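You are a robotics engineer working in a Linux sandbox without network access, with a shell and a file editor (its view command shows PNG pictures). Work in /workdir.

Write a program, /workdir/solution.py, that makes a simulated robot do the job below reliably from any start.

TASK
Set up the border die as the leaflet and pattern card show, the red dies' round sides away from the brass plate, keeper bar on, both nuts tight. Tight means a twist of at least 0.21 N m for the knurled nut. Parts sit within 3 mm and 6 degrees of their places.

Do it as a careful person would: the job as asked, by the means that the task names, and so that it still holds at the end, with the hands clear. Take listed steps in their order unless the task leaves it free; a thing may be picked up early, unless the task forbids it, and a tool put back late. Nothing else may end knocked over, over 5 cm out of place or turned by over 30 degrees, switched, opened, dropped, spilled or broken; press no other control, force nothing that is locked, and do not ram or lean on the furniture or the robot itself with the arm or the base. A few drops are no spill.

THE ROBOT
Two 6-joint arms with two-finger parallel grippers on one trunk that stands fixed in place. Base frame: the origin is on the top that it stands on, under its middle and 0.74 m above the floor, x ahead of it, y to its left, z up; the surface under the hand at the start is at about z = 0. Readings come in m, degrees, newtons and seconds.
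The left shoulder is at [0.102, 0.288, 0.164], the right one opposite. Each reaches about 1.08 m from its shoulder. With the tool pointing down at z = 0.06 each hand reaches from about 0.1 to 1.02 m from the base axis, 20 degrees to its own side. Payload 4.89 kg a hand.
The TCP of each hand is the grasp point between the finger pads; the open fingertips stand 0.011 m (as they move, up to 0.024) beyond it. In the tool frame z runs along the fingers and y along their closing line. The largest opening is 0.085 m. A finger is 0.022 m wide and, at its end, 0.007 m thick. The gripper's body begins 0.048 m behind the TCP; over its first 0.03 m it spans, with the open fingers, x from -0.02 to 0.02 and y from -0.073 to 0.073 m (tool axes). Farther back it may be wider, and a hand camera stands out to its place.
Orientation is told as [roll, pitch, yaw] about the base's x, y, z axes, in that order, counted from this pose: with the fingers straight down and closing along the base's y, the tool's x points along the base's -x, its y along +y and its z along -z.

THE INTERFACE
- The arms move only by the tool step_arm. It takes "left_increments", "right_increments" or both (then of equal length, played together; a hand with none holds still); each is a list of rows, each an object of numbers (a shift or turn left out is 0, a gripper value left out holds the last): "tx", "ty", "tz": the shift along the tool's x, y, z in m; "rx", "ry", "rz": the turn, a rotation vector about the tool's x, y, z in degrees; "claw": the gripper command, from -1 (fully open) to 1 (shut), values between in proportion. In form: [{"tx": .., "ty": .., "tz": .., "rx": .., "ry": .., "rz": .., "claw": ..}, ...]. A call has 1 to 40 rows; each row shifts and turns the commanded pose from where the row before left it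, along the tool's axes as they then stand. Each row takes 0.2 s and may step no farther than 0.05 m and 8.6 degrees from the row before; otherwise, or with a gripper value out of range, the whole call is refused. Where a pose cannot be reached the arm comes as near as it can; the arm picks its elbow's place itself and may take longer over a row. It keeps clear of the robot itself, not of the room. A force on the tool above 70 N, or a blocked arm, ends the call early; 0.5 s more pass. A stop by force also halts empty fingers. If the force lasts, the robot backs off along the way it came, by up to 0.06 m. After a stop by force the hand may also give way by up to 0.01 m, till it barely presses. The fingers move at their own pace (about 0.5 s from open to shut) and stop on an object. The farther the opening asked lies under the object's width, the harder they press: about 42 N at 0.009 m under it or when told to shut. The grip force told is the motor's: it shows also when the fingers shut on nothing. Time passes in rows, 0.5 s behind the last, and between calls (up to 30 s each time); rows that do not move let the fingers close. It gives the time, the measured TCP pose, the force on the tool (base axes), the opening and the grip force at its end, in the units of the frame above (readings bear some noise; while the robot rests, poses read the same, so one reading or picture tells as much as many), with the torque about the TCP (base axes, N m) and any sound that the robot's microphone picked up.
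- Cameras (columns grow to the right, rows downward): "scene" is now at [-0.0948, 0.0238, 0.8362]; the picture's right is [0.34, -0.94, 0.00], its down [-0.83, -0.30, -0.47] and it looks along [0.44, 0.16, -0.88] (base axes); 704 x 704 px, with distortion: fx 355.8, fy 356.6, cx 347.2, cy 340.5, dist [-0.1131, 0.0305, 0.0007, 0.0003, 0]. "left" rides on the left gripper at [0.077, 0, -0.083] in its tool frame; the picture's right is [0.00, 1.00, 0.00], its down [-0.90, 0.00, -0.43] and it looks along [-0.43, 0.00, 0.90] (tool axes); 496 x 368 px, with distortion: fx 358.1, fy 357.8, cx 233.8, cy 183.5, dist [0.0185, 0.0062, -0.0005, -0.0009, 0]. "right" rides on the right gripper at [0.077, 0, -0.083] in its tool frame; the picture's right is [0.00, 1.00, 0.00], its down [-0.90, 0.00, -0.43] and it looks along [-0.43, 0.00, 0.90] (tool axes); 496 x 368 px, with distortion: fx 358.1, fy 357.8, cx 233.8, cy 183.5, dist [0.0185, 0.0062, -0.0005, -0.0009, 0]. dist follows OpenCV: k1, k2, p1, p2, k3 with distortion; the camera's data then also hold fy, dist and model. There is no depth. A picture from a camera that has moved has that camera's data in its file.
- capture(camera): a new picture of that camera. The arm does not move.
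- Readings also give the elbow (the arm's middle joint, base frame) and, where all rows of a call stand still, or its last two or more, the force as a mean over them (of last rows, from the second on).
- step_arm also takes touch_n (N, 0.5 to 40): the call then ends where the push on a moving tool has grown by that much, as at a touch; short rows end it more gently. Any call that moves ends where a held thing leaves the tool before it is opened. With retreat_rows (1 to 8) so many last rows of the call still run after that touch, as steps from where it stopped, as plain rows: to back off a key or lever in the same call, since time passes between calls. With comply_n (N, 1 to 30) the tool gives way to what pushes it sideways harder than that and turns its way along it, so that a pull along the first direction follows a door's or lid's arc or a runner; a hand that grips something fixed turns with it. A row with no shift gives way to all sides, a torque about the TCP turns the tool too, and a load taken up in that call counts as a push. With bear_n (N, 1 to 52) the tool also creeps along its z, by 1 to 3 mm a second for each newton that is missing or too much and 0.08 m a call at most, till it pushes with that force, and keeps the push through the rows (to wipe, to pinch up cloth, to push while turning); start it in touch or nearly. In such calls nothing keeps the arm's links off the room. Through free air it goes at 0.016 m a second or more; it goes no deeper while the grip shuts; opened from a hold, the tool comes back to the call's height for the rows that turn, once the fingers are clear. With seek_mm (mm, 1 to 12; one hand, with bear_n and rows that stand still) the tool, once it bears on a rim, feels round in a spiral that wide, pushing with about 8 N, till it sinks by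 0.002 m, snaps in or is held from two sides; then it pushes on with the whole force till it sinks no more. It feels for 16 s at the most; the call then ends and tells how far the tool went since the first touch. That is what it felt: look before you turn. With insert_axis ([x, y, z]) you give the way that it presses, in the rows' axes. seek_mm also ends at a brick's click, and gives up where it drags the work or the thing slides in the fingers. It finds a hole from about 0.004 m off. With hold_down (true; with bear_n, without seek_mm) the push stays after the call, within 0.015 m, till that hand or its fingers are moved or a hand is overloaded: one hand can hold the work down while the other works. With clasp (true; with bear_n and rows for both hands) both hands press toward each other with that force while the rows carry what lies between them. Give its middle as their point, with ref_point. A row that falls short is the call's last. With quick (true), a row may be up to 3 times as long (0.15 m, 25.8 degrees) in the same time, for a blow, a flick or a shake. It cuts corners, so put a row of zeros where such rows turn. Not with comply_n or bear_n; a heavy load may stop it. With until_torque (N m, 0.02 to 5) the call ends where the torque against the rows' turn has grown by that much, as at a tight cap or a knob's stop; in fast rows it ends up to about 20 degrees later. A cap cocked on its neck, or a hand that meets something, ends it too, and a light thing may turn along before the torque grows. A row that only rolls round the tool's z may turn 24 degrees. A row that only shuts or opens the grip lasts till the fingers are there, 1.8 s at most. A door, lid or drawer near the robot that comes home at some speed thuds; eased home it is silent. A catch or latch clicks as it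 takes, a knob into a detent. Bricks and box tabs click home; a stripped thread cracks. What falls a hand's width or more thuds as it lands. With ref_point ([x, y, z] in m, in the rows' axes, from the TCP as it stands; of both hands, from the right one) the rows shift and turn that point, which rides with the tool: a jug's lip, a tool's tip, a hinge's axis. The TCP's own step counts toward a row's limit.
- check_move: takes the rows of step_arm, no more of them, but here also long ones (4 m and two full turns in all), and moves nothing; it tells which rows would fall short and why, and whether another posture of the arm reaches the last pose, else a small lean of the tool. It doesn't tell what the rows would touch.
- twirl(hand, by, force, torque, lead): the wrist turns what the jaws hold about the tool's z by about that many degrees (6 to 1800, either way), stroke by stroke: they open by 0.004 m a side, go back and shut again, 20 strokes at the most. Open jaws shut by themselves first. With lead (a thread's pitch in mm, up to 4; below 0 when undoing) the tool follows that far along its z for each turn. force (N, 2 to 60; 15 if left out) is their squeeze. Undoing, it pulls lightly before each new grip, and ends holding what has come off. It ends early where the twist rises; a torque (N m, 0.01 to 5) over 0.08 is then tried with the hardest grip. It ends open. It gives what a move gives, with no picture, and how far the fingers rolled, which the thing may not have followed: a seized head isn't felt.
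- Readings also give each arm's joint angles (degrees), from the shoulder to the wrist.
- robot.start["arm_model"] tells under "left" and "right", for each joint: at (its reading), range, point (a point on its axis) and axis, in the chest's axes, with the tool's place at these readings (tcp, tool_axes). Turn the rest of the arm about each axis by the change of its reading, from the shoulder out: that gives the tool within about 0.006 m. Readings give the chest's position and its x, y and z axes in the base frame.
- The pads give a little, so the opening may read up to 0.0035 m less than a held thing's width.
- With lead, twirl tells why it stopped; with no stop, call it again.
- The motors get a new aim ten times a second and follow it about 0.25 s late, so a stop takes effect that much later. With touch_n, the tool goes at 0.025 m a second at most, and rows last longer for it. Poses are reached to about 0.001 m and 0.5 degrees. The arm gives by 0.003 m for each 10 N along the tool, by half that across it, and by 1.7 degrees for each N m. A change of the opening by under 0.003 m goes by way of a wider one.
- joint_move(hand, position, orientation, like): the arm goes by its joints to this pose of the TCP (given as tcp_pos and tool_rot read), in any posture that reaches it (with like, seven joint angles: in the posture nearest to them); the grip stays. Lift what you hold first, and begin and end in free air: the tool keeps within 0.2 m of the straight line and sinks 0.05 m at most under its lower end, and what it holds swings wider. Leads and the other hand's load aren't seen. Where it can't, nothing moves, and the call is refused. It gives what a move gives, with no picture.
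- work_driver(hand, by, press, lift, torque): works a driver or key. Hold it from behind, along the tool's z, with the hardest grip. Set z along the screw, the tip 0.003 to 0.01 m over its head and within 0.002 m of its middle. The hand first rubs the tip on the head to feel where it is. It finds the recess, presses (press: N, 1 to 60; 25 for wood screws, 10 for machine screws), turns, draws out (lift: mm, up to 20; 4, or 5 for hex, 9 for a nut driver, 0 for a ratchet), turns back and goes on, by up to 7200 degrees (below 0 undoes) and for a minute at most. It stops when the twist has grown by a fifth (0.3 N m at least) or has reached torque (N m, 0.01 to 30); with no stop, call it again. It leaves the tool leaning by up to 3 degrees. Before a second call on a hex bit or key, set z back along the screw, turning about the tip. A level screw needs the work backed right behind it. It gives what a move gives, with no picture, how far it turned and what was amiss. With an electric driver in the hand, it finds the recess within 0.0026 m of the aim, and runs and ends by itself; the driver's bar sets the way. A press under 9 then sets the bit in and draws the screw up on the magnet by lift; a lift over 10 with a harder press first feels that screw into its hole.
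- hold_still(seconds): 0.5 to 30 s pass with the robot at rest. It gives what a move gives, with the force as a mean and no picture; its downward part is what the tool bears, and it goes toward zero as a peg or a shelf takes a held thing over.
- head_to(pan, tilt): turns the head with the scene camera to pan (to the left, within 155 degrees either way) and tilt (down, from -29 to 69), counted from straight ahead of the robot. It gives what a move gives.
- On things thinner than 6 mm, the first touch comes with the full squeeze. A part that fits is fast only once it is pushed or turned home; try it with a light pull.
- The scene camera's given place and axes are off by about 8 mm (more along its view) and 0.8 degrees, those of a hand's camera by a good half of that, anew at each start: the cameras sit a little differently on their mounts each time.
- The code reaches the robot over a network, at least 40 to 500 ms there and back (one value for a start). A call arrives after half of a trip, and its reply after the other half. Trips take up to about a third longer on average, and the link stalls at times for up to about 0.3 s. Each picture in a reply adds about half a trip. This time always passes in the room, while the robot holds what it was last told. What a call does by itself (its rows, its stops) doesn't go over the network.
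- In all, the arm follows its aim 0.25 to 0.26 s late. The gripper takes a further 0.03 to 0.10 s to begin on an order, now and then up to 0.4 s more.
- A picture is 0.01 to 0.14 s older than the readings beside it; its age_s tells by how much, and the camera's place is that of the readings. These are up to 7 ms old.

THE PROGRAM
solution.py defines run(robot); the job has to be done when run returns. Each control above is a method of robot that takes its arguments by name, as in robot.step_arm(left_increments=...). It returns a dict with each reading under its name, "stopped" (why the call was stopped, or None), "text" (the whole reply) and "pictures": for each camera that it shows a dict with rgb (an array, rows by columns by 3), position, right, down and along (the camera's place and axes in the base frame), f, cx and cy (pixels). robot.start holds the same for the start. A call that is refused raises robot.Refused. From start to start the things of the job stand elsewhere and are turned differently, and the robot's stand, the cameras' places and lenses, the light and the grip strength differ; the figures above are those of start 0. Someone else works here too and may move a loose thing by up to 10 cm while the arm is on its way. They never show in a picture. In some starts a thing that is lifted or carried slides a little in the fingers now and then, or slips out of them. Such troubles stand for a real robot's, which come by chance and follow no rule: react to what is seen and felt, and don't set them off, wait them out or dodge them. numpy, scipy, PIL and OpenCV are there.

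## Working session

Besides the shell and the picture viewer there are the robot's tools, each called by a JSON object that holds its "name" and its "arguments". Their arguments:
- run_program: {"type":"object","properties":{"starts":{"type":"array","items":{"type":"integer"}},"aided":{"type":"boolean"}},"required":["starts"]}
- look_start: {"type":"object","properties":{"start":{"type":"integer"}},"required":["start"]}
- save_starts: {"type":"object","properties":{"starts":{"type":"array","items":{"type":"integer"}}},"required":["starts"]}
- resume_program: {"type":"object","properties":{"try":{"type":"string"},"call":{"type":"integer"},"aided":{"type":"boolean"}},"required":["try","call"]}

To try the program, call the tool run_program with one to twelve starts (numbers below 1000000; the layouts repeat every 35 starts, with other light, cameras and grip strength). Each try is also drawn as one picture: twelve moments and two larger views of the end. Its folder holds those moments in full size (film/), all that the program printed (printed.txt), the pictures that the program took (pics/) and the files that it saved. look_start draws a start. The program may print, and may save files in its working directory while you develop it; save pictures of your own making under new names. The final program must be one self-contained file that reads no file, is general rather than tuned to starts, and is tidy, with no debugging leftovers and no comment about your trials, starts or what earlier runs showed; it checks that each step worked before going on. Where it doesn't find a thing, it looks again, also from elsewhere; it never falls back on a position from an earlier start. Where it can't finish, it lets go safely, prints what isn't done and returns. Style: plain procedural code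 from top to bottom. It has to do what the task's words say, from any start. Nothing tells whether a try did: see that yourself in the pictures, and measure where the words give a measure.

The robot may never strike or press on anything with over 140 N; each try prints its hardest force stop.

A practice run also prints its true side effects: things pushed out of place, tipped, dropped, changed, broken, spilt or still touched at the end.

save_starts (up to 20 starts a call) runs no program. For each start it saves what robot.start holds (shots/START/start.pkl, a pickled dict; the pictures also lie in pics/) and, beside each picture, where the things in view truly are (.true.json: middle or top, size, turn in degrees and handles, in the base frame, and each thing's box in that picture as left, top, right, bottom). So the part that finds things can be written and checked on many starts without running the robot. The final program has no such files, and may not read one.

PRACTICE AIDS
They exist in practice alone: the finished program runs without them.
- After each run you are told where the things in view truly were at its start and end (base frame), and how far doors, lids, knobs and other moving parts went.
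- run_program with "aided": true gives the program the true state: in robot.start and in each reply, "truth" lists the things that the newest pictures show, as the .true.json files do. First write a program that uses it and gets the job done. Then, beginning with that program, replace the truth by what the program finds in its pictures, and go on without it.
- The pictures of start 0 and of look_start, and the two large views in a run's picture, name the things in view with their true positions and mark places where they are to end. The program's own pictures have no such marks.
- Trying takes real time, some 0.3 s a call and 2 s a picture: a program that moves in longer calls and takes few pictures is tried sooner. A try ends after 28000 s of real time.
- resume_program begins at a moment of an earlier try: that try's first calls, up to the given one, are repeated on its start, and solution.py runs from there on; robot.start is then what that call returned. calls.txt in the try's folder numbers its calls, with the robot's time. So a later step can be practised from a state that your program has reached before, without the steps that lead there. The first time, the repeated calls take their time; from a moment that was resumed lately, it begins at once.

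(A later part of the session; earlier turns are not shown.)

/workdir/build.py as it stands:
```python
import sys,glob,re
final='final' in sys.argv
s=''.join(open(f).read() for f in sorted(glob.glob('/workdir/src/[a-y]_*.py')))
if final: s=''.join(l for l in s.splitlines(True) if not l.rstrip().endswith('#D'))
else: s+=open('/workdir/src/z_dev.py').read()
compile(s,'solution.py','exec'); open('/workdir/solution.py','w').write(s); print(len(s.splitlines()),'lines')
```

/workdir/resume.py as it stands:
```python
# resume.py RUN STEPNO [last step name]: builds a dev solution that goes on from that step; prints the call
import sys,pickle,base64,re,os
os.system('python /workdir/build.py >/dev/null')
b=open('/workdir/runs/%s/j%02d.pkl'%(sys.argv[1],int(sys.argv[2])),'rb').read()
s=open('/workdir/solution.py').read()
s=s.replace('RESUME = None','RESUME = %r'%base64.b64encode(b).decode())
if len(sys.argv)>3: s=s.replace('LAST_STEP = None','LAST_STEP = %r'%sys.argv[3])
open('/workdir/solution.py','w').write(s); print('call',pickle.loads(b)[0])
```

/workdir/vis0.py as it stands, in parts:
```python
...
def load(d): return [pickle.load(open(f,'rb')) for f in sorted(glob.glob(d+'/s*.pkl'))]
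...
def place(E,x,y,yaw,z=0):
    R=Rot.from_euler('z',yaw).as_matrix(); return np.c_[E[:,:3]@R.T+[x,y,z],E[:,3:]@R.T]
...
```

{"name": "run_program", "arguments": {"starts": [101,102,103,104,105,106,107,108,109,110]}}

```text
start 101: the program ran to its end; ended at 1440 s after 716 calls; force stops 0; side effects: none; picture: runs/041_start101/film.png
truly, at the start (base frame, m): red scale die middle [0.236, 0.115, 0.025], turned 21.0 degrees; yellow dot die middle [0.184, 0.033, 0.025], turned -54.0 degrees; red scale die middle [0.496, -0.03, 0.025], turned 65.0 degrees; blue ring die middle [0.417, 0.123, 0.025], turned 13.0 degrees; green star die middle [0.248, 0.36, 0.025], turned -22.0 degrees; blue ring die middle [0.413, -0.042, 0.025], turned 92.0 degrees; red scale die middle [0.391, -0.149, 0.025], turned 15.0 degrees; yellow dot die middle [0.233, 0.193, 0.025], turned -139.0 degrees; red scale die middle [0.315, -0.39, 0.025], turned -113.0 degrees; keeper bar middle [0.237, -0.089, 0.005], turned -90.0 degrees; knurled nut middle [0.158, 0.212, 0.007], turned -68.0 degrees; knurled nut middle [0.166, -0.194, 0.007], turned 71.0 degrees; pattern card middle [0.578, -0.444, 0.05], turned -85.0 degrees; die leaflet middle [0.642, 0.025, 0.133], turned -87.0 degrees; white line die middle [0.32, -0.32, 0.025], turned -96.0 degrees; white line die middle [0.255, 0.32, 0.025], turned 7.0 degrees
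truly, at the end (base frame, m): red scale die middle [0.325, 0.054, 0.035], turned -90.0 degrees; yellow dot die middle [0.325, 0.081, 0.035], turned 0.0 degrees; red scale die middle [0.325, 0.108, 0.035], turned -90.0 degrees; blue ring die middle [0.325, -0.027, 0.035], turned 0.0 degrees; green star die middle [0.325, 0.0, 0.035], turned 0.0 degrees; blue ring die middle [0.325, 0.027, 0.035], turned 90.0 degrees; red scale die middle [0.325, -0.054, 0.035], turned -90.0 degrees; yellow dot die middle [0.325, -0.081, 0.035], turned 0.0 degrees; red scale die middle [0.325, -0.108, 0.035], turned -90.0 degrees; keeper bar middle [0.325, 0.001, 0.039], turned -90.0 degrees; knurled nut middle [0.325, -0.152, 0.051], turned -85.0 degrees; knurled nut middle [0.325, 0.152, 0.051], turned 71.0 degrees

start 102: the program ran to its end; ended at 998 s after 568 calls; force stops 0; side effects: none; picture: runs/041_start102/film.png
truly, at the start (base frame, m): red scale die middle [0.436, 0.321, 0.025], turned -48.0 degrees; yellow dot die middle [0.397, -0.082, 0.025], turned -60.0 degrees; red scale die middle [0.304, -0.28, 0.025], turned -32.0 degrees; blue ring die middle [0.396, 0.241, 0.025], turned -52.0 degrees; green star die middle [0.308, 0.336, 0.025], turned -56.0 degrees; blue ring die middle [0.214, -0.188, 0.025], turned 135.0 degrees; red scale die middle [0.456, 0.032, 0.025], turned 40.0 degrees; red scale die middle [0.164, -0.292, 0.025], turned -146.0 degrees; keeper bar middle [0.209, 0.102, 0.005], turned -79.0 degrees; knurled nut middle [0.08, 0.252, 0.007], turned -79.0 degrees; knurled nut middle [0.427, -0.188, 0.007], turned 155.0 degrees; die leaflet middle [0.611, 0.111, 0.133], turned -89.0 degrees; white line die middle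 [0.32, -0.22, 0.025], turned -96.0 degrees; pattern card middle [0.563, -0.289, 0.05], turned -90.0 degrees
truly, at the end (base frame, m): red scale die middle [0.325, 0.046, 0.035], turned -90.0 degrees; yellow dot die middle [0.325, 0.181, 0.035], turned 0.0 degrees; red scale die middle [0.325, 0.208, 0.035], turned -90.0 degrees; blue ring die middle [0.325, 0.127, 0.035], turned 0.0 degrees; green star die middle [0.325, 0.1, 0.035], turned 0.0 degrees; blue ring die middle [0.325, 0.073, 0.035], turned 180.0 degrees; red scale die middle [0.325, 0.154, 0.035], turned -90.0 degrees; yellow dot die middle [0.325, 0.019, 0.035], turned 180.0 degrees; red scale die middle [0.325, -0.008, 0.035], turned -91.0 degrees; keeper bar middle [0.325, 0.1, 0.039], turned -90.0 degrees; knurled nut middle [0.325, 0.252, 0.051], turned -38.0 degrees; knurled nut middle [0.325, -0.052, 0.051], turned 124.0 degrees

start 103: the program ran to its end; ended at 1095 s after 637 calls; force stops 0; side effects: none; picture: runs/041_start103/film.png
truly, at the start (base frame, m): red scale die middle [0.427, 0.003, 0.025], turned 136.0 degrees; red scale die middle [0.09, -0.232, 0.025], turned -80.0 degrees; blue ring die middle [0.125, 0.087, 0.025], turned -172.0 degrees; green star die middle [0.381, 0.065, 0.025], turned -168.0 degrees; blue ring die middle [0.147, -0.226, 0.025], turned -43.0 degrees; red scale die middle [0.388, -0.62, 0.025], turned 144.0 degrees; yellow dot die middle [0.2, -0.015, 0.025], turned 178.0 degrees; red scale die middle [0.401, -0.331, 0.025], turned -47.0 degrees; keeper bar middle [0.22, -0.278, 0.005], turned -84.0 degrees; knurled nut middle [0.389, 0.203, 0.007], turned -52.0 degrees; knurled nut middle [0.262, -0.489, 0.007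], turned 55.0 degrees; die leaflet middle [0.629, -0.155, 0.133], turned -87.0 degrees; white line die middle [0.255, 0.12, 0.025], turned 7.0 degrees; pattern card middle [0.527, -0.664, 0.05], turned -84.0 degrees; white line die middle [0.32, -0.52, 0.025], turned -96.0 degrees
truly, at the end (base frame, m): red scale die middle [0.325, -0.254, 0.035], turned -90.0 degrees; yellow dot die middle [0.325, -0.281, 0.035], turned -90.0 degrees; red scale die middle [0.325, -0.092, 0.035], turned -90.0 degrees; blue ring die middle [0.325, -0.227, 0.035], turned -180.0 degrees; green star die middle [0.325, -0.2, 0.035], turned -180.0 degrees; blue ring die middle [0.325, -0.173, 0.035], turned 0.0 degrees; red scale die middle [0.325, -0.308, 0.035], turned -90.0 degrees; yellow dot die middle [0.325, -0.119, 0.035], turned -180.0 degrees; red scale die middle [0.325, -0.146, 0.035], turned -90.0 degrees; keeper bar middle [0.324, -0.2, 0.039], turned -90.0 degrees; knurled nut middle [0.325, -0.352, 0.051], turned -51.0 degrees; knurled nut middle [0.325, -0.048, 0.051], turned 51.0 degrees

start 104: the program ran to its end; ended at 1066 s after 612 calls; force stops 0; side effects: none; picture: runs/041_start104/film.png
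truly, at the start (base frame, m): red scale die middle [0.282, -0.058, 0.025], turned 137.0 degrees; yellow dot die middle [0.279, -0.372, 0.025], turned 16.0 degrees; red scale die middle [0.252, -0.197, 0.025], turned 37.0 degrees; blue ring die middle [0.287, 0.374, 0.025], turned -179.0 degrees; green star die middle [0.312, 0.23, 0.025], turned -153.0 degrees; blue ring die middle [0.382, 0.041, 0.025], turned -153.0 degrees; red scale die middle [0.359, -0.42, 0.025], turned -26.0 degrees; yellow dot die middle [0.254, 0.054, 0.025], turned -178.0 degrees; red scale die middle [0.103, -0.15, 0.025], turned -148.0 degrees; keeper bar middle [0.198, -0.078, 0.005], turned -91.0 degrees; knurled nut middle [0.127, 0.143, 0.007], turned -139.0 degrees; knurled nut middle [0.53, -0.287, 0.007], turned -103.0 degrees; die leaflet middle [0.61, 0.065, 0.133], turned -96.0 degrees; pattern card middle [0.504, -0.489, 0.05], turned -85.0 degrees; white line die middle [0.32, -0.37, 0.025], turned -96.0 degrees
truly, at the end (base frame, m): red scale die middle [0.325, 0.004, 0.035], turned -90.0 degrees; yellow dot die middle [0.325, -0.131, 0.035], turned 90.0 degrees; red scale die middle [0.325, -0.103, 0.035], turned -90.0 degrees; blue ring die middle [0.325, -0.077, 0.035], turned -90.0 degrees; green star die middle [0.325, -0.05, 0.035], turned -90.0 degrees; blue ring die middle [0.325, -0.023, 0.035], turned -90.0 degrees; red scale die middle [0.325, -0.158, 0.035], turned -90.0 degrees; yellow dot die middle [0.325, 0.031, 0.035], turned 180.0 degrees; red scale die middle [0.325, 0.058, 0.035], turned -90.0 degrees; keeper bar middle [0.325, -0.05, 0.039], turned -90.0 degrees; knurled nut middle [0.325, 0.102, 0.051], turned -139.0 degrees; knurled nut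 middle [0.325, -0.202, 0.051], turned -149.0 degrees

start 105: the program ran to its end; ended at 992 s after 493 calls; force stops 0; side effects: none; picture: runs/041_start105/film.png
truly, at the start (base frame, m): red scale die middle [0.1, 0.058, 0.025], turned 103.0 degrees; yellow dot die middle [0.462, -0.008, 0.025], turned -42.0 degrees; red scale die middle [0.235, 0.213, 0.025], turned -81.0 degrees; blue ring die middle [0.341, 0.046, 0.025], turned 18.0 degrees; blue ring die middle [0.41, 0.133, 0.025], turned 100.0 degrees; red scale die middle [0.204, -0.138, 0.025], turned -9.0 degrees; yellow dot die middle [0.322, 0.405, 0.025], turned -94.0 degrees; red scale die middle [0.23, -0.184, 0.025], turned -171.0 degrees; keeper bar middle [0.185, 0.259, 0.005], turned 91.0 degrees; knurled nut middle [0.335, 0.455, 0.007], turned 136.0 degrees; knurled nut middle [0.244, -0.247, 0.007], turned -17.0 degrees; die leaflet middle [0.584, 0.248, 0.133], turned -80.0 degrees; pattern card middle [0.495, -0.268, 0.05], turned -97.0 degrees; white line die middle [0.27, -0.17, 0.025], turned -96.0 degrees
truly, at the end (base frame, m): red scale die middle [0.275, 0.096, 0.035], turned -90.0 degrees; yellow dot die middle [0.275, 0.231, 0.035], turned 0.0 degrees; red scale die middle [0.275, 0.204, 0.035], turned -90.0 degrees; blue ring die middle [0.275, 0.177, 0.035], turned -1.0 degrees; green star die middle [0.275, 0.15, 0.035], turned 180.0 degrees; blue ring die middle [0.275, 0.123, 0.035], turned -180.0 degrees; red scale die middle [0.275, 0.258, 0.035], turned -91.0 degrees; yellow dot die middle [0.275, 0.069, 0.035], turned -90.0 degrees; red scale die middle [0.275, 0.042, 0.035], turned -90.0 degrees; keeper bar middle [0.275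, 0.15, 0.039], turned 90.0 degrees; knurled nut middle [0.275, 0.302, 0.051], turned 121.0 degrees; knurled nut middle [0.275, -0.002, 0.051], turned -50.0 degrees

start 106: the program ran to its end; ended at 1171 s after 548 calls; force stops 0; side effects: none; picture: runs/041_start106/film.png
truly, at the start (base frame, m): red scale die middle [0.396, 0.064, 0.025], turned -57.0 degrees; yellow dot die middle [0.473, -0.252, 0.025], turned -148.0 degrees; red scale die middle [0.169, -0.047, 0.025], turned -114.0 degrees; blue ring die middle [0.206, 0.073, 0.025], turned -8.0 degrees; green star die middle [0.068, 0.07, 0.025], turned -56.0 degrees; blue ring die middle [0.347, -0.274, 0.025], turned -144.0 degrees; red scale die middle [0.15, -0.246, 0.025], turned 163.0 degrees; yellow dot die middle [0.11, 0.127, 0.025], turned 28.0 degrees; keeper bar middle [0.461, -0.05, 0.005], turned -84.0 degrees; knurled nut middle [0.409, 0.197, 0.007], turned 113.0 degrees; knurled nut middle [0.228, -0.172, 0.007], turned -139.0 degrees; die leaflet middle [0.634, 0.05, 0.133], turned -88.0 degrees; pattern card middle [0.48, -0.475, 0.05], turned -100.0 degrees; white line die middle [0.255, 0.32, 0.025], turned 7.0 degrees
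truly, at the end (base frame, m): red scale die middle [0.325, 0.054, 0.035], turned -90.0 degrees; yellow dot die middle [0.325, -0.081, 0.035], turned -90.0 degrees; red scale die middle [0.325, -0.054, 0.035], turned -90.0 degrees; blue ring die middle [0.325, 0.027, 0.035], turned 0.0 degrees; green star die middle [0.325, 0.0, 0.035], turned -180.0 degrees; blue ring die middle [0.325, -0.027, 0.035], turned -90.0 degrees; red scale die middle [0.325, 0.108, 0.035], turned -90.0 degrees; yellow dot die middle [0.325, 0.081, 0.035], turned 0.0 degrees; red scale die middle [0.325, -0.108, 0.035], turned -90.0 degrees; keeper bar middle [0.324, 0.0, 0.039], turned -90.0 degrees; knurled nut middle [0.325, -0.152, 0.051], turned 111.0 degrees; knurled nut middle [0.325, 0.152, 0.051], turned -154.0 degrees

start 107: the program ran to its end; ended at 1036 s after 499 calls; force stops 0; side effects: none; picture: runs/041_start107/film.png
truly, at the start (base frame, m): red scale die middle [0.309, 0.296, 0.025], turned -74.0 degrees; yellow dot die middle [0.433, -0.141, 0.025], turned -23.0 degrees; red scale die middle [0.401, -0.05, 0.025], turned -20.0 degrees; blue ring die middle [0.381, 0.327, 0.025], turned 25.0 degrees; blue ring die middle [0.491, -0.303, 0.025], turned -123.0 degrees; red scale die middle [0.267, -0.148, 0.025], turned -176.0 degrees; red scale die middle [0.382, -0.387, 0.025], turned 136.0 degrees; keeper bar middle [0.197, 0.034, 0.005], turned -91.0 degrees; knurled nut middle [0.205, 0.277, 0.007], turned -154.0 degrees; knurled nut middle [0.192, -0.208, 0.007], turned -1.0 degrees; die leaflet middle [0.601, 0.143, 0.133], turned -96.0 degrees; pattern card middle [0.633, -0.365, 0.05], turned -70.0 degrees; white line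 die middle [0.32, -0.27, 0.025], turned -96.0 degrees
truly, at the end (base frame, m): red scale die middle [0.325, 0.158, 0.035], turned -89.0 degrees; yellow dot die middle [0.325, 0.132, 0.035], turned -90.0 degrees; red scale die middle [0.325, 0.104, 0.035], turned -91.0 degrees; blue ring die middle [0.325, 0.077, 0.035], turned 0.0 degrees; green star die middle [0.325, 0.05, 0.035], turned 0.0 degrees; blue ring die middle [0.325, 0.023, 0.035], turned 180.0 degrees; red scale die middle [0.325, -0.004, 0.035], turned -90.0 degrees; yellow dot die middle [0.325, -0.031, 0.035], turned -90.0 degrees; red scale die middle [0.325, -0.058, 0.035], turned -90.0 degrees; keeper bar middle [0.325, 0.05, 0.039], turned -90.0 degrees; knurled nut middle [0.325, 0.202, 0.051], turned -174.0 degrees; knurled nut middle [0.325, -0.102, 0.051], turned -4.0 degrees

start 108: the program ran to its end; ended at 942 s after 477 calls; force stops 0; side effects: none; picture: runs/041_start108/film.png
truly, at the start (base frame, m): red scale die middle [0.111, 0.044, 0.025], turned -50.0 degrees; yellow dot die middle [0.319, -0.323, 0.025], turned -156.0 degrees; red scale die middle [0.395, -0.243, 0.025], turned 106.0 degrees; blue ring die middle [0.389, 0.282, 0.025], turned -40.0 degrees; green star die middle [0.263, 0.142, 0.025], turned -23.0 degrees; blue ring die middle [0.321, -0.416, 0.025], turned -42.0 degrees; red scale die middle [0.399, -0.076, 0.025], turned -50.0 degrees; yellow dot die middle [0.426, 0.063, 0.025], turned -170.0 degrees; red scale die middle [0.408, -0.298, 0.025], turned -48.0 degrees; keeper bar middle [0.225, -0.074, 0.005], turned -87.0 degrees; knurled nut middle [0.228, 0.362, 0.007], turned -135.0 degrees; knurled nut middle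 [0.155, -0.044, 0.007], turned 152.0 degrees; die leaflet middle [0.612, -0.067, 0.133], turned -86.0 degrees; pattern card middle [0.585, -0.484, 0.05], turned -101.0 degrees; white line die middle [0.32, -0.37, 0.025], turned -96.0 degrees
truly, at the end (base frame, m): red scale die middle [0.325, 0.058, 0.035], turned -90.0 degrees; yellow dot die middle [0.325, -0.131, 0.035], turned -180.0 degrees; red scale die middle [0.325, -0.104, 0.035], turned -90.0 degrees; blue ring die middle [0.325, -0.023, 0.035], turned -90.0 degrees; green star die middle [0.325, -0.05, 0.035], turned -90.0 degrees; blue ring die middle [0.325, -0.077, 0.035], turned 0.0 degrees; red scale die middle [0.325, 0.004, 0.035], turned -90.0 degrees; yellow dot die middle [0.325, 0.031, 0.035], turned 180.0 degrees; red scale die middle [0.325, -0.158, 0.035], turned -90.0 degrees; keeper bar middle [0.325, -0.049, 0.039], turned -90.0 degrees; knurled nut middle [0.325, -0.202, 0.051], turned -131.0 degrees; knurled nut middle [0.325, 0.102, 0.051], turned 143.0 degrees

start 109: the program ran to its end; ended at 1031 s after 537 calls; force stops 0; side effects: none; picture: runs/041_start109/film.png
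truly, at the start (base frame, m): yellow dot die middle [0.284, -0.231, 0.025], turned 31.0 degrees; red scale die middle [0.44, -0.105, 0.025], turned -173.0 degrees; blue ring die middle [0.106, 0.207, 0.025], turned -50.0 degrees; green star die middle [0.239, 0.229, 0.025], turned -114.0 degrees; blue ring die middle [0.459, -0.284, 0.025], turned -89.0 degrees; red scale die middle [0.278, -0.107, 0.025], turned 71.0 degrees; yellow dot die middle [0.152, 0.162, 0.025], turned 60.0 degrees; red scale die middle [0.327, -0.424, 0.025], turned -1.0 degrees; keeper bar middle [0.224, -0.043, 0.005], turned -93.0 degrees; knurled nut middle [0.42, 0.286, 0.007], turned -90.0 degrees; knurled nut middle [0.436, -0.04, 0.007], turned 59.0 degrees; die leaflet middle [0.631, 0.033, 0.133], turned -88.0 degrees; white line die middle [0.255, 0.32, 0.025], turned 7.0 degrees; white line die middle [0.32, -0.32, 0.025], turned -96.0 degrees
truly, at the end (base frame, m): red scale die middle [0.325, 0.108, 0.035], turned -90.0 degrees; yellow dot die middle [0.325, -0.081, 0.035], turned 90.0 degrees; red scale die middle [0.325, -0.054, 0.035], turned -90.0 degrees; blue ring die middle [0.325, 0.027, 0.035], turned -90.0 degrees; green star die middle [0.325, 0.0, 0.035], turned 180.0 degrees; blue ring die middle [0.325, -0.027, 0.035], turned 0.0 degrees; red scale die middle [0.325, 0.054, 0.035], turned -89.0 degrees; yellow dot die middle [0.325, 0.081, 0.035], turned 90.0 degrees; red scale die middle [0.325, -0.108, 0.035], turned -90.0 degrees; keeper bar middle [0.325, -0.001, 0.039], turned -90.0 degrees; knurled nut middle [0.325, -0.152, 0.051], turned -109.0 degrees; knurled nut middle [0.325, 0.152, 0.051], turned 54.0 degrees

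start 110: the program ran to its end; ended at 938 s after 504 calls; force stops 0; side effects: none; picture: runs/041_start110/film.png
truly, at the start (base frame, m): red scale die middle [0.405, -0.082, 0.025], turned 70.0 degrees; red scale die middle [0.404, -0.171, 0.025], turned -152.0 degrees; blue ring die middle [0.219, 0.292, 0.025], turned 144.0 degrees; green star die middle [0.164, 0.327, 0.025], turned -71.0 degrees; blue ring die middle [0.265, -0.395, 0.025], turned 73.0 degrees; red scale die middle [0.247, -0.216, 0.025], turned 8.0 degrees; yellow dot die middle [0.441, 0.211, 0.025], turned 66.0 degrees; keeper bar middle [0.19, -0.228, 0.005], turned -86.0 degrees; knurled nut middle [0.246, -0.016, 0.007], turned 4.0 degrees; knurled nut middle [0.462, -0.449, 0.007], turned 41.0 degrees; pattern card middle [0.611, -0.51, 0.05], turned -86.0 degrees; die leaflet middle [0.599, 0.012, 0.133], turned -93.0 degrees; white line die middle [0.32, -0.42, 0.025], turned -96.0 degrees; white line die middle [0.255, 0.22, 0.025], turned 7.0 degrees
truly, at the end (base frame, m): red scale die middle [0.325, -0.046, 0.035], turned -90.0 degrees; yellow dot die middle [0.325, -0.181, 0.035], turned 0.0 degrees; red scale die middle [0.325, -0.154, 0.035], turned -90.0 degrees; blue ring die middle [0.325, -0.127, 0.035], turned 180.0 degrees; green star die middle [0.325, -0.1, 0.035], turned -90.0 degrees; blue ring die middle [0.325, -0.073, 0.035], turned 90.0 degrees; red scale die middle [0.325, 0.008, 0.035], turned -90.0 degrees; yellow dot die middle [0.325, -0.019, 0.035], turned 0.0 degrees; red scale die middle [0.325, -0.208, 0.035], turned -90.0 degrees; keeper bar middle [0.325, -0.101, 0.039], turned -90.0 degrees; knurled nut middle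 [0.325, 0.052, 0.051], turned -10.0 degrees; knurled nut middle [0.325, -0.252, 0.051], turned 26.0 degrees
```

```bash
cd /workdir && for s in 101 102 103 104 105 106 107 108 109 110; do d=runs/041_start$s; echo "## $s: printed: [$(cut -c1-200 $d/printed.txt | tr '\n' ' ')] thud: $(grep -ci thud $d/calls.txt)"; done; ls runs/041_start101; head -5 runs/041_start101/calls.txt | cut -c1-250; cmp solution.py final_041.py && echo same
```

```text
## 101: printed: [] thud: 0
## 102: printed: [] thud: 0
## 103: printed: [] thud: 0
## 104: printed: [] thud: 0
## 105: printed: [] thud: 0
## 106: printed: [] thud: 0
## 107: printed: [] thud: 0
## 108: printed: [] thud: 0
## 109: printed: [] thud: 0
## 110: printed: [] thud: 0
calls.txt
film
film.png
pics
printed.txt
solution.py
1 1.2 s step_arm
2 3.0 s step_arm
3 4.5 s head_to
4 4.9 s capture
5 6.6 s head_to
same
```

View /workdir/runs/041_start101/film.png

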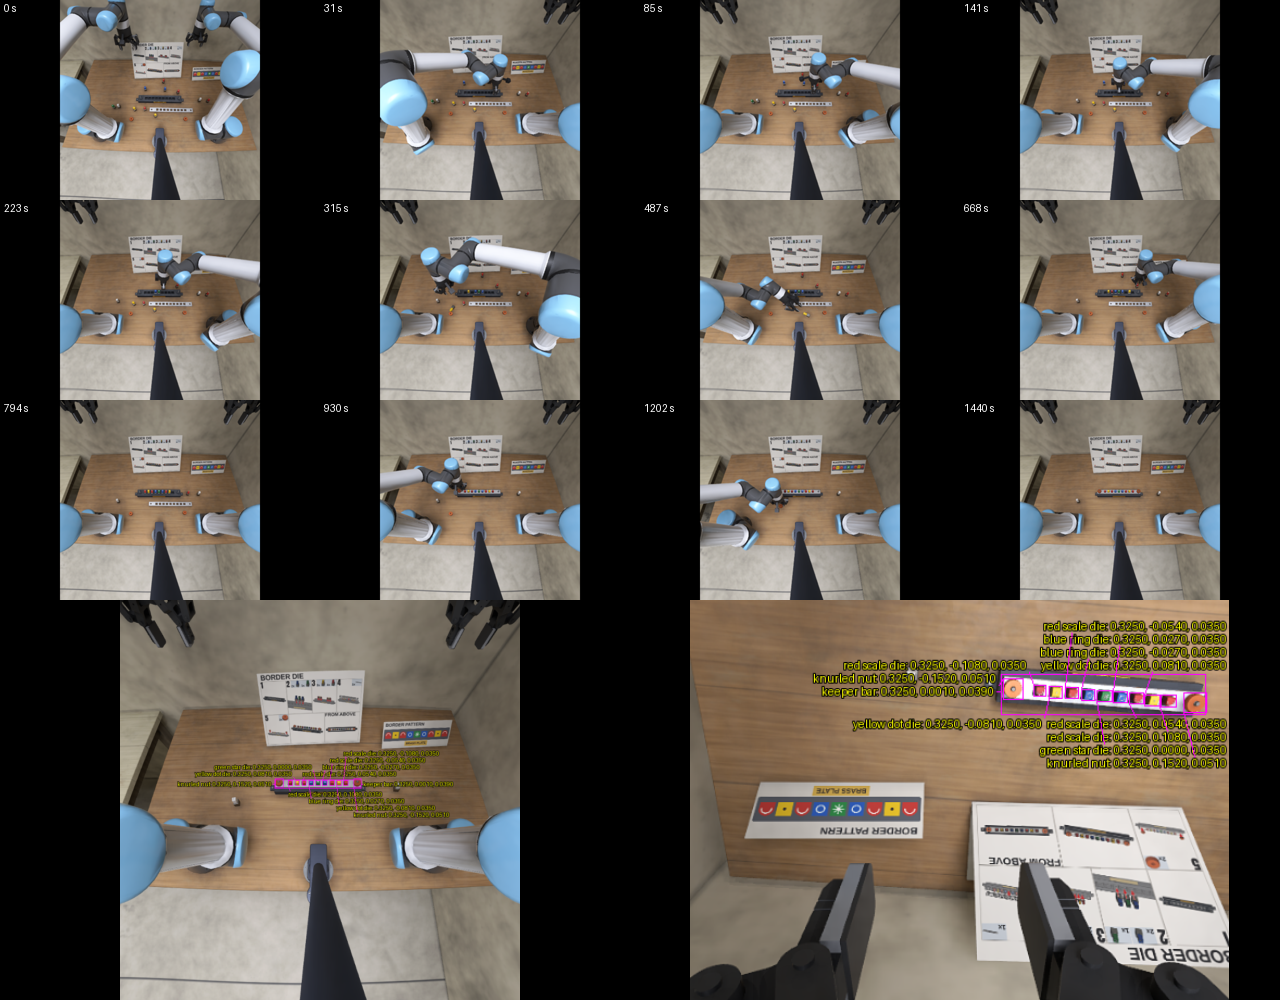

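```bash
cd /workdir && sed -n 149,215p runs/037_start82/dev.txt | grep -v "keeper\|stand/lie" | cut -c1-220; sed -n 1,50p src/z_dev.py | cut -c1-200
```

```text
== red die for pocket 7 490.9
  plan red left [  0.097  -0.079   0.051 255.      0.   ] 0.13 True True
   arc [1.04 0.31 0.1  0.23]
   measured red [ 0.0964 -0.0774 -0.0001] -34.1 up 1.0 q 0.63
   vs truth #337 [ 0.4 -0.4 -0.1] yaw -0.1 tilt 0
  plan red left [  0.096  -0.077   0.051 145.884   0.   ] 0.69 True True
   arc [0.92 0.35 0.04 0.15]
   measured red [ 0.0966 -0.0774 -0.    ] -33.5 up 1.0 q 0.6
   vs truth #340 [ 0.6 -0.4 -0. ] yaw 0.5 tilt 0
  plan red left [  0.097  -0.077   0.051 146.491   0.   ] 0.36 True True
  took 0.014 21.0 [0.0001 0.     0.051 ] [-0.3, 0.2, 1.1]
  DROP die [-0.023  0.035  0.    -4.875  0.   ] [([0.325, 0.054, 0.035], -90.0, 0), ([0.315, -0.062, 0.037], 135.0, 95)]
  recover None 0.0
   astray [ 0.3067 -0.0712  0.0385] -136 1.59 gap 0.0002
  plan red right [  0.307  -0.071   0.056 -16.383   0.   ] 11.85 False True
  plan red right [  0.333  -0.48    0.051 330.      0.   ] 0.07 True True
   arc [ 1.06  0.13 -0.18  0.27]
   measured red [ 0.3281 -0.4813  0.0001] 67.6 up 1.0 q 0.53
   vs truth #386 [ 0.1 -0.3  0.1] yaw 0.6 tilt 0
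  plan red right [  0.328  -0.481   0.051 247.56    0.   ] 0.42 True True
   arc [ 1.11  0.14 -0.18  0.21]
   measured red [ 0.328  -0.4816  0.    ] 67.6 up 1.0 q 0.57
   vs truth #389 [ 0.  -0.6  0. ] yaw 0.6 tilt 0
  plan red right [  0.328  -0.482   0.051 247.638   0.   ] 0.18 True True
  took 0.014 20.9 [-0.0005 -0.      0.0517] [0.7, -1.0, 0.6]
  DROP die [ 0.001 -0.04   0.    22.396  0.   ] [([0.325, 0.054, 0.035], -90.0, 0), ([0.325, -0.119, 0.039], -90.0, 64), ([0.315, -0.062, 0.037], 138.0, 94)]
  recover None 0.0
   astray [ 0.3254 -0.1292  0.046 ] 89 1.74 gap 0.0002
  plan red right [ 0.325 -0.129  0.059 88.842  0.   ] 2.72 False True
  took 0.0199 20.5 [0.0002 0.     0.0629] [-1.5, 0.3, -0.2]
  lowered -32.6 [  0.4  -0.8 -32.6   0.   -0.5] True [-0.5, -0.3, 0.2]
  plan red right [ 0.42  -0.18   0.051 90.     0.   ] 0.19 True True
   measured red [ 0.4212 -0.1453  0.0099] -90.5 up 0.0 q 0.5
   vs truth #439 [-0.   0.7 -0.1] yaw -177.5 tilt 90
  plan red right [  0.421  -0.17    0.027  89.498 -40.   ] 2.63 False True
   arc [-0.05 -0.13  0.67  1.  ]
   measured red [ 0.4212 -0.1457  0.0099] -90.8 up 0.0 q 0.57
   vs truth #442 [-0.2  0.3 -0.1] yaw -177.8 tilt 90
  plan red right [  0.421  -0.171   0.027  89.207 -40.   ] 2.68 False True
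  took 0.0201 20.8 [-0.0081 -0.      0.0298] [-0.3, -0.5, -0.2]
  lowered -0.1 [-0.5  0.  -0.1  0.1 -0.1] True [1.3, 0.6, 0.0]
  plan red right [ 0.38  -0.28   0.051  0.     0.   ] 0.52 True True
   arc [ 1.04  0.12 -0.13  0.32]
   measured red [ 0.3797 -0.2801  0.    ] 119.0 up 1.0 q 0.67
   vs truth #473 [ 0.7 -0.1  0. ] yaw -0.0 tilt 0
  plan red right [  0.38   -0.28    0.051 298.985   0.   ] 0.34 True True
   arc [ 1.    0.19 -0.07  0.16]
   measured red [ 0.3796 -0.2805  0.0001] 119.2 up 1.0 q 0.59
   vs truth #476 [ 0.6 -0.5  0.1] yaw 0.2 tilt 0
  plan red right [  0.38   -0.281   0.051 299.238   0.   ] 0.16 True True
  took 0.014 20.6 [0.0003 0.     0.051 ] [-0.1, 1.2, 0.6]
  hold [0.2 0.  0.2] 0.0 q 0.53 0.44 24 20 0.014
   vs truth #490 [-0.7  0.3 -0.2] yaw -0.3 tilt 0
   true slide [ 0.4 -0.6 -0. ] tilt 0
  lowered 40.8 [-0.2 -0.9 40.8  0.2  0.2] True [0.5, -0.3, -1.0]


# ---- development only
import pickle, time as _time
DEV = SimpleNamespace(n=0, log=None)
np.set_printoptions(suppress=True, linewidth=250, legacy="1.25")


def dev_view(job, view, thing=0):
    if not hasattr(view, "n"):
        view.n = DEV.n
        pickle.dump(dict(pic=DEV.pic, camera=view.camera, place=view.given_place, mount=view.mount.copy(), truth=DEV.truth,
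                         clear=np.packbits(view.clear > 0), holder=job.holder, seated=job.seated, dropped=job.dropped, wall=job.wall, sheets=job.sheets, far=job.far,
                         now={k: v for k, v in job.now.items() if k != "pictures"}), open("v%03d.pkl" % view.n, "wb"))
    if thing != 0 or view.camera == "scene":
        im = cv2.resize(view.image[:, :, ::-1].astype(np.uint8), None, fx=2, fy=2, interpolation=cv2.INTER_CUBIC)
        dot = lambda P, c: [cv2.circle(im, tuple(int(x) for x in (u + .5) * 2), 1, c, -1) for u in project(view, P)]
        if thing:
            dot(visible_edges(view, thing)[0], (0, 255, 0))
        for t in job.things:
            dot(ring(t.place, .014), (255, 0, 255))
        if view.camera == "scene":
            y = MAP_CORNER[1] + CELL * np.arange(MAP_SHAPE[1])
            [dot(np.array([point_of(s, u * s.size[0], z * SHEET_LEAN, z) for u in np.linspace(-.5, .5, 40) for z in (0, s.size[2])]), (0, 0, 255)) for s in job.sheets]; dot(np.c_[y, job.wall + 0 * y, 
            for b in (job.holder, job.keeper):
                if b: dot(visible_edges(view, b)[0], (0, 255, 0))
        cs, _ = cv2.findContours((view.clear > 0).astype(np.uint8), cv2.RETR_LIST, cv2.CHAIN_APPROX_SIMPLE)
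        cv2.drawContours(im, [c * 2 for c in cs], -1, (255, 255, 0), 1)
        cv2.imwrite("d%03d.jpg" % view.n, im)
        if thing and DEV.truth:
            c = [t for t in DEV.truth if t["name"][:3] == {"nut": "knu"}.get(thing.kind, thing.kind[:3])]
            if c:
                t = min(c, key=lambda t: apart(t["centre"], thing.place))
                mid = point_of(thing, 0, 0, {"nut": .0065, "keeper": .005}.get(thing.kind, .025))
                print("   vs truth #%d" % view.n, ((mid - t["centre"]) * 1000).round(1), "yaw", round(wrap(yaw_of(thing) - t["yaw"], {"red": 360, "keeper": 180}.get(thing.kind, 90)), 1), "tilt", t["ti


def dev_nuts(job, hand):
    if not DEV.truth: return ""
    r = job.robot.capture(camera=hand)
    return [(t["centre"][2], t["yaw"]) for t in r["truth"] if t["name"][:3] == "knu" and apart(t["centre"], job.now[hand + "_tcp_pos"]) < .03]


def dev_turn(job, hand):
    if not DEV.truth: return ""
    r = job.robot.capture(camera=hand)
    return [(t["centre"], t["tilt"]) for t in r["truth"] if t["name"][:3] == "knu" and apart(t["centre"], job.now[hand + "_tcp_pos"]) < .06]


def dev_hold(job, thing, axes):
```

```bash
cd /workdir && ls runs/037_start82/v4[0-9][0-9].pkl | tr '\n' ' '; sed -n 400,416p runs/037_start82/log.txt | cut -c1-150; cat > resume2.py <<'E'
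# resume2.py RUN STEPNO DROPPEDKIND [last step name]: like resume.py, with a kind marked as dropped and the parts forgotten
import sys,pickle,base64,os
os.system('python /workdir/build.py >/dev/null')
n,state=pickle.load(open('/workdir/runs/%s/j%02d.pkl'%(sys.argv[1],int(sys.argv[2])),'rb'))
state['dropped'].add(sys.argv[3]); state['parked']={'left':False,'right':False}
s=open('/workdir/solution.py').read()
s=s.replace('RESUME = None','RESUME = %r'%base64.b64encode(pickle.dumps((n,state))).decode())
if len(sys.argv)>4: s=s.replace('LAST_STEP = None','LAST_STEP = %r'%sys.argv[4])
open('/workdir/solution.py','w').write(s)
E
```

```text
runs/037_start82/v411.pkl runs/037_start82/v414.pkl runs/037_start82/v417.pkl runs/037_start82/v439.pkl runs/037_start82/v442.pkl runs/037_start82/v468.pkl runs/037_start82/v473.pkl runs/037_start82/v476.pkl runs/037_start82/v490.pkl runs/037_start82/v497.pkl 569 step_arm right t=977.4 [0.3245, -0.0549, 0.1006] [0.2, -0.1, 91.1] F[-1.0, -1.1, 8.2] M[-0.07, 0.12, -0.01] w=0.0141 g=21.3 {'right_increments': 3
570 step_arm right t=994.4 [0.3252, -0.0548, 0.0996] [0.1, -0.3, 89.6] F[-0.9, 1.5, 8.2] M[0.07, 0.03, -0.01] w=0.0141 g=20.0 {'right_increments': 3, 
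572 step_arm right t=996.3 [0.3248, -0.0547, 0.1321] [0.1, 0.2, 90.2] F[0.1, 0.0, -0.8] M[-0.06, 0.01, 0.01] w=0.0141 g=20.2 {'right_increments': 4} N
574 step_arm right t=997.7 [0.3249, -0.0541, 0.1319] [0.1, 0.2, 90.2] F[-0.3, -1.8, -2.2] M[-0.01, 0.0, 0.03] w=0.0141 g=20.5 {'right_increments': 1} 
575 step_arm right t=1000.3 [0.3257, -0.0536, 0.0997] [-0.4, -0.3, 90.2] F[0.3, 0.5, 1.5] M[0.04, -0.01, 0.01] w=0.0141 g=20.4 {'right_increments': 5,
576 step_arm right t=1017.6 [0.3259, -0.0527, 0.0995] [-0.2, 0.0, 90.3] F[-1.1, -0.6, 5.7] M[-0.08, 0.1, 0.02] w=0.0141 g=21.1 {'right_increments': 3,
577 step_arm right t=1034.6 [0.326, -0.0514, 0.0995] [-0.1, -0.2, 89.3] F[-1.3, -0.9, 7.7] M[0.0, 0.05, 0.03] w=0.0141 g=20.5 {'right_increments': 3, 
579 step_arm right t=1037.1 [0.421, -0.1184, 0.1333] [-0.1, -0.2, 89.9] F[-0.5, 0.0, -0.2] M[-0.01, 0.01, -0.01] w=0.0141 g=21.0 {'right_increments': 
580 step_arm right t=1038.0 [0.4199, -0.1205, 0.1333] [-0.1, 0.3, 89.3] F[-0.1, -0.4, -1.8] M[0.02, 0.01, -0.03] w=0.0141 g=21.1 {'right_increments': 
581 step_arm right t=1041.4 [0.4193, -0.1186, 0.0666] [0.0, -0.2, 89.3] F[0.0, -0.4, -1.6] M[0.01, -0.01, -0.02] w=0.0141 g=20.4 {'right_increments': 
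582 step_arm right t=1042.5 [0.4195, -0.1196, 0.0683] [0.0, 0.1, 89.3] F[-0.4, -0.4, -0.5] M[-0.01, 0.04, 0.0] w=0.0141 g=20.7 {'right_increments': 1,
583 step_arm right t=1043.5 [0.4206, -0.1206, 0.0676] [0.0, 0.3, 89.3] F[0.4, 0.6, -0.1] M[0.02, 0.03, 0.01] w=0.0141 g=20.7 {'right_increments': 1, '
584 step_arm right t=1044.5 [0.4204, -0.1207, 0.0677] [0.0, -0.2, 89.3] F[-0.2, -0.4, -0.9] M[0.0, 0.02, 0.0] w=0.0141 g=20.8 {'right_increments': 1, 
585 step_arm right t=1047.0 [0.4201, -0.1211, 0.048] [0.0, -0.1, 89.3] F[0.1, -0.4, 0.4] M[0.01, 0.04, -0.01] w=0.0141 g=20.5 {'right_increments': 19,
586 step_arm right t=1048.2 [0.4201, -0.1211, 0.048] [0.0, -0.1, 89.3] F[-0.6, -0.5, 0.3] M[-0.03, 0.0, 0.03] w=0.0264 g=0.2 {'right_increments': 1} N
587 step_arm right t=1049.5 [0.42, -0.1198, 0.136] [-0.1, -0.2, 89.3] F[0.7, -0.5, -0.6] M[0.01, 0.01, 0.0] w=0.0264 g=0.1 {'right_increments': 3} Non
589 step_arm right t=1052.4 [0.4203, -0.1208, 0.136] [0.4, -0.2, 90.3] F[0.5, -0.1, 0.3] M[0.0, -0.02, -0.02] w=0.0847 g=0.0 {'right_increments': 3} N
```

```bash
cd /workdir && python - <<'E'
import sys,pickle,base64,os,numpy as np
from types import SimpleNamespace
os.system('python /workdir/build.py >/dev/null')
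n,state=pickle.load(open('/workdir/runs/037_start82/j06.pkl','rb'))
state['dropped'].add('red'); state['parked']={'left':True,'right':False}
state['things']=[t for t in state['things'] if not (t.kind=='red' and (abs(t.place[1]+0.079)<0.02 or abs(t.place[1]+0.48)<0.02))]
for p in ((0.307,-0.071,0),(0.325,-0.129,0)):
    state['things'].append(SimpleNamespace(kind='red',place=np.array(p),measured=False,astray=True,axes=np.eye(3)))
print([(t.kind,t.place.round(3)) for t in state['things']])
s=open('/workdir/solution.py').read()
s=s.replace('RESUME = None','RESUME = %r'%base64.b64encode(pickle.dumps((n,state))).decode())
s=s.replace('LAST_STEP = None','LAST_STEP = "red die for pocket 9"')
open('/workdir/solution.py','w').write(s)
E
```

```text
[('white', array([ 0.323, -0.188,  0.   ])), ('red', array([0.239, 0.387, 0.   ])), ('yellow', array([ 0.505, -0.412,  0.   ])), ('white', array([ 0.518, -0.465,  0.   ])), ('white', array([ 0.325, -0.321,  0.   ])), ('nut', array([ 0.235, -0.287,  0.   ])), ('yellow', array([ 0.492, -0.38 ,  0.   ])), ('white', array([ 0.233, -0.544,  0.   ])), ('white', array([0.023, 0.516, 0.   ])), ('white', array([0.119, 0.209, 0.   ])), ('white', array([0.253, 0.324, 0.   ])), ('nut', array([ 0.427, -0.038,  0.   ])), ('red', array([ 0.307, -0.071,  0.   ])), ('red', array([ 0.325, -0.129,  0.   ]))]
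```

{"name": "resume_program", "arguments": {"try": "037_start82", "call": 411, "aided": true}}

```text
start 82: the program ran to its end; ended at 1247 s after 475 calls; force stops 0; side effects: none; picture: runs/042_start82/film.png
truly, at the start (base frame, m): yellow dot die middle [0.402, -0.09, 0.025], turned 13.0 degrees; red scale die middle [0.385, 0.049, 0.025], turned 29.0 degrees; blue ring die middle [0.442, 0.364, 0.025], turned -104.0 degrees; green star die middle [0.346, 0.316, 0.025], turned -34.0 degrees; blue ring die middle [0.423, -0.327, 0.025], turned -149.0 degrees; red scale die middle [0.328, -0.481, 0.025], turned 67.0 degrees; red scale die middle [0.096, -0.077, 0.025], turned -34.0 degrees; keeper bar middle [0.218, -0.031, 0.005], turned -92.0 degrees; knurled nut middle [0.428, -0.038, 0.007], turned 3.0 degrees; knurled nut middle [0.232, -0.287, 0.007], turned -36.0 degrees; die leaflet middle [0.62, 0.044, 0.133], turned -95.0 degrees; pattern card middle [0.541, -0.402, 0.05], turned -76.0 degrees; white line die middle [0.32, -0.32, 0.025], turned -96.0 degrees
truly, at the end (base frame, m): red scale die middle [0.325, 0.108, 0.035], turned -90.0 degrees; yellow dot die middle [0.325, 0.081, 0.035], turned 0.0 degrees; red scale die middle [0.325, 0.054, 0.035], turned -90.0 degrees; blue ring die middle [0.325, -0.027, 0.035], turned 180.0 degrees; green star die middle [0.325, 0.0, 0.035], turned -90.0 degrees; blue ring die middle [0.325, 0.027, 0.035], turned -90.0 degrees; red scale die middle [0.325, -0.054, 0.035], turned -90.0 degrees; yellow dot die middle [0.325, -0.081, 0.035], turned -90.0 degrees; red scale die middle [0.287, -0.053, 0.026], turned 139.0 degrees; keeper bar middle [0.218, -0.031,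 0.005], turned -92.0 degrees; knurled nut middle [0.428, -0.038, 0.007], turned 3.0 degrees; knurled nut middle [0.232, -0.287, 0.007], turned -36.0 degrees
calls 475 cpu 53 ['Stopped: no red die for pocket 9 was found that a hand could take. Not done: red die for p']
```

```bash
cd /workdir; cp final_041.py solution.py; grep -v "keeper\|stand/lie\|arc \[" runs/042_start82/dev.txt | cut -c1-150 | head -150
```

```text
== red die for pocket 7 607.8
   astray [ 0.3078 -0.0711  0.0375] 45 1.6 gap 0.0002
  plan red right [  0.308  -0.071   0.055 345.111   0.   ] 12.08 False True
   astray [ 0.3254 -0.1292  0.046 ] 88 1.7 gap 0.0001
  plan red right [ 0.325 -0.129  0.059 88.071  0.   ] 2.76 False True
  took 0.0201 20.3 [0.0002 0.     0.0622] [-1.8, -0.8, 0.5]
  lowered -24.4 [  0.7  -0.5 -24.4   0.    0.1] True [-0.7, -0.3, -1.7]
   astray [ 0.3079 -0.0711  0.038 ] 45 1.59 gap 0.0002
  draw [  0.304  -0.073   0.069 -29.8     0.4  ] [-1. -0. -0.]
  drew [  0.268  -0.072   0.049 -29.9     0.2  ] [-0.5, -0.2, 0.9] None
  plan red right [  0.42   -0.18    0.051 345.      0.   ] 1.1 True True
   measured red [ 0.4213 -0.1488  0.0099] -88.7 up 0.0 q 0.62
   vs truth #61 [ 0.9  0.2 -0.1] yaw -177.7 tilt 90
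  plan red right [  0.422  -0.174   0.027  91.312 -40.   ] 3.61 False True
   measured red [ 0.4211 -0.149   0.01  ] -88.9 up 0.0 q 0.66
   vs truth #64 [ 0.6  0.  -0. ] yaw -177.9 tilt 90
  plan red right [  0.422  -0.174   0.027  91.105 -40.   ] 3.22 False True
  took 0.0199 20.8 [-0.008   0.      0.0295] [-0.2, 0.3, -0.3]
  lowered 0.2 [-0.5  0.1  0.3 -0.1 -0.3] True [-0.2, -0.7, -0.4]
  plan red right [ 0.38  -0.28   0.051  0.     0.   ] 0.52 True True
   measured red [ 0.3801 -0.2805  0.0001] 120.7 up 1.0 q 0.62
   vs truth #94 [ 0.1 -0.5  0.1] yaw -0.3 tilt 0
  plan red right [  0.38   -0.28    0.051 300.688   0.   ] 0.33 True True
   measured red [ 0.38   -0.2803  0.    ] 121.9 up 1.0 q 0.57
   vs truth #97 [-0.  -0.3  0. ] yaw 0.9 tilt 0
  plan red right [  0.38   -0.28    0.051 301.918   0.   ] 0.15 True True
  took 0.014 20.8 [ 0.0001 -0.      0.0512] [0.0, 0.4, -0.5]
  hold [ 0.   0.  -0.1] 0.0 q 0.69 0.57 31 25 0.014
   vs truth #114 [-0.2  0.1 -0. ] yaw 0.0 tilt 1
   true slide [ 0.1 -0.3 -0.1] tilt 1
  lowered 16.2 [ 0.4  0.2 16.2 -0.  -0.4] True [0.4, -0.8, -0.8]
  felt -0.2 ): it sank and bears again, or is held from two sides; the com
  shows 0.85
== red die for pocket 1 794.0
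  plan red right [ 0.239  0.387  0.051 90.     0.   ] 1.88 True True
   measured red [0.2429 0.3901 0.    ] -102.8 up 1.0 q 0.46
   vs truth #127 [-0.1  0.1  0. ] yaw 4.2 tilt 0
  plan red right [ 0.243  0.39   0.051 77.196  0.   ] 1.91 True True
   measured red [0.2434 0.39   0.0001] -106.0 up 1.0 q 0.62
   vs truth #130 [ 0.4 -0.   0.1] yaw 1.0 tilt 0
  plan red right [ 0.243  0.39   0.051 74.031  0.   ] 1.88 True True
  took 0.0138 21.0 [ 0.0004 -0.      0.0515] [-2.2, 0.8, 2.0]
  hold [-0.6  0.   0.7] 0.0 q 0.53 0.69 24 31 0.0138
   vs truth #147 [-0.1  0.2 -1.2] yaw 1.2 tilt 0
   true slide [-0.4 -0.1 -0.4] tilt 0
  lowered 15.5 [ 0.2  0.3 15.5  0.1  0. ] True [0.0, -0.2, -0.6]
  felt -0.4 ): it sank and bears again, or is held from two sides; the com
  shows 0.84
== red die for pocket 9 842.4
search red
search red
search red
search red
Traceback (most recent call last):
  File "solution.py", line 1661, in run
    fit_part(job, *step)
    ~~~~~~~~^^^^^^^^^^^^
  File "solution.py", line 1805, in fit_part
    _fit_part(job, name, *rest)
    ~~~~~~~~~^^^^^^^^^^^^^^^^^^
  File "solution.py", line 1624, in fit_part
    raise RuntimeError(f"no {name} was found that a hand could take")
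RuntimeError: no red die for pocket 9 was found that a hand could take
```

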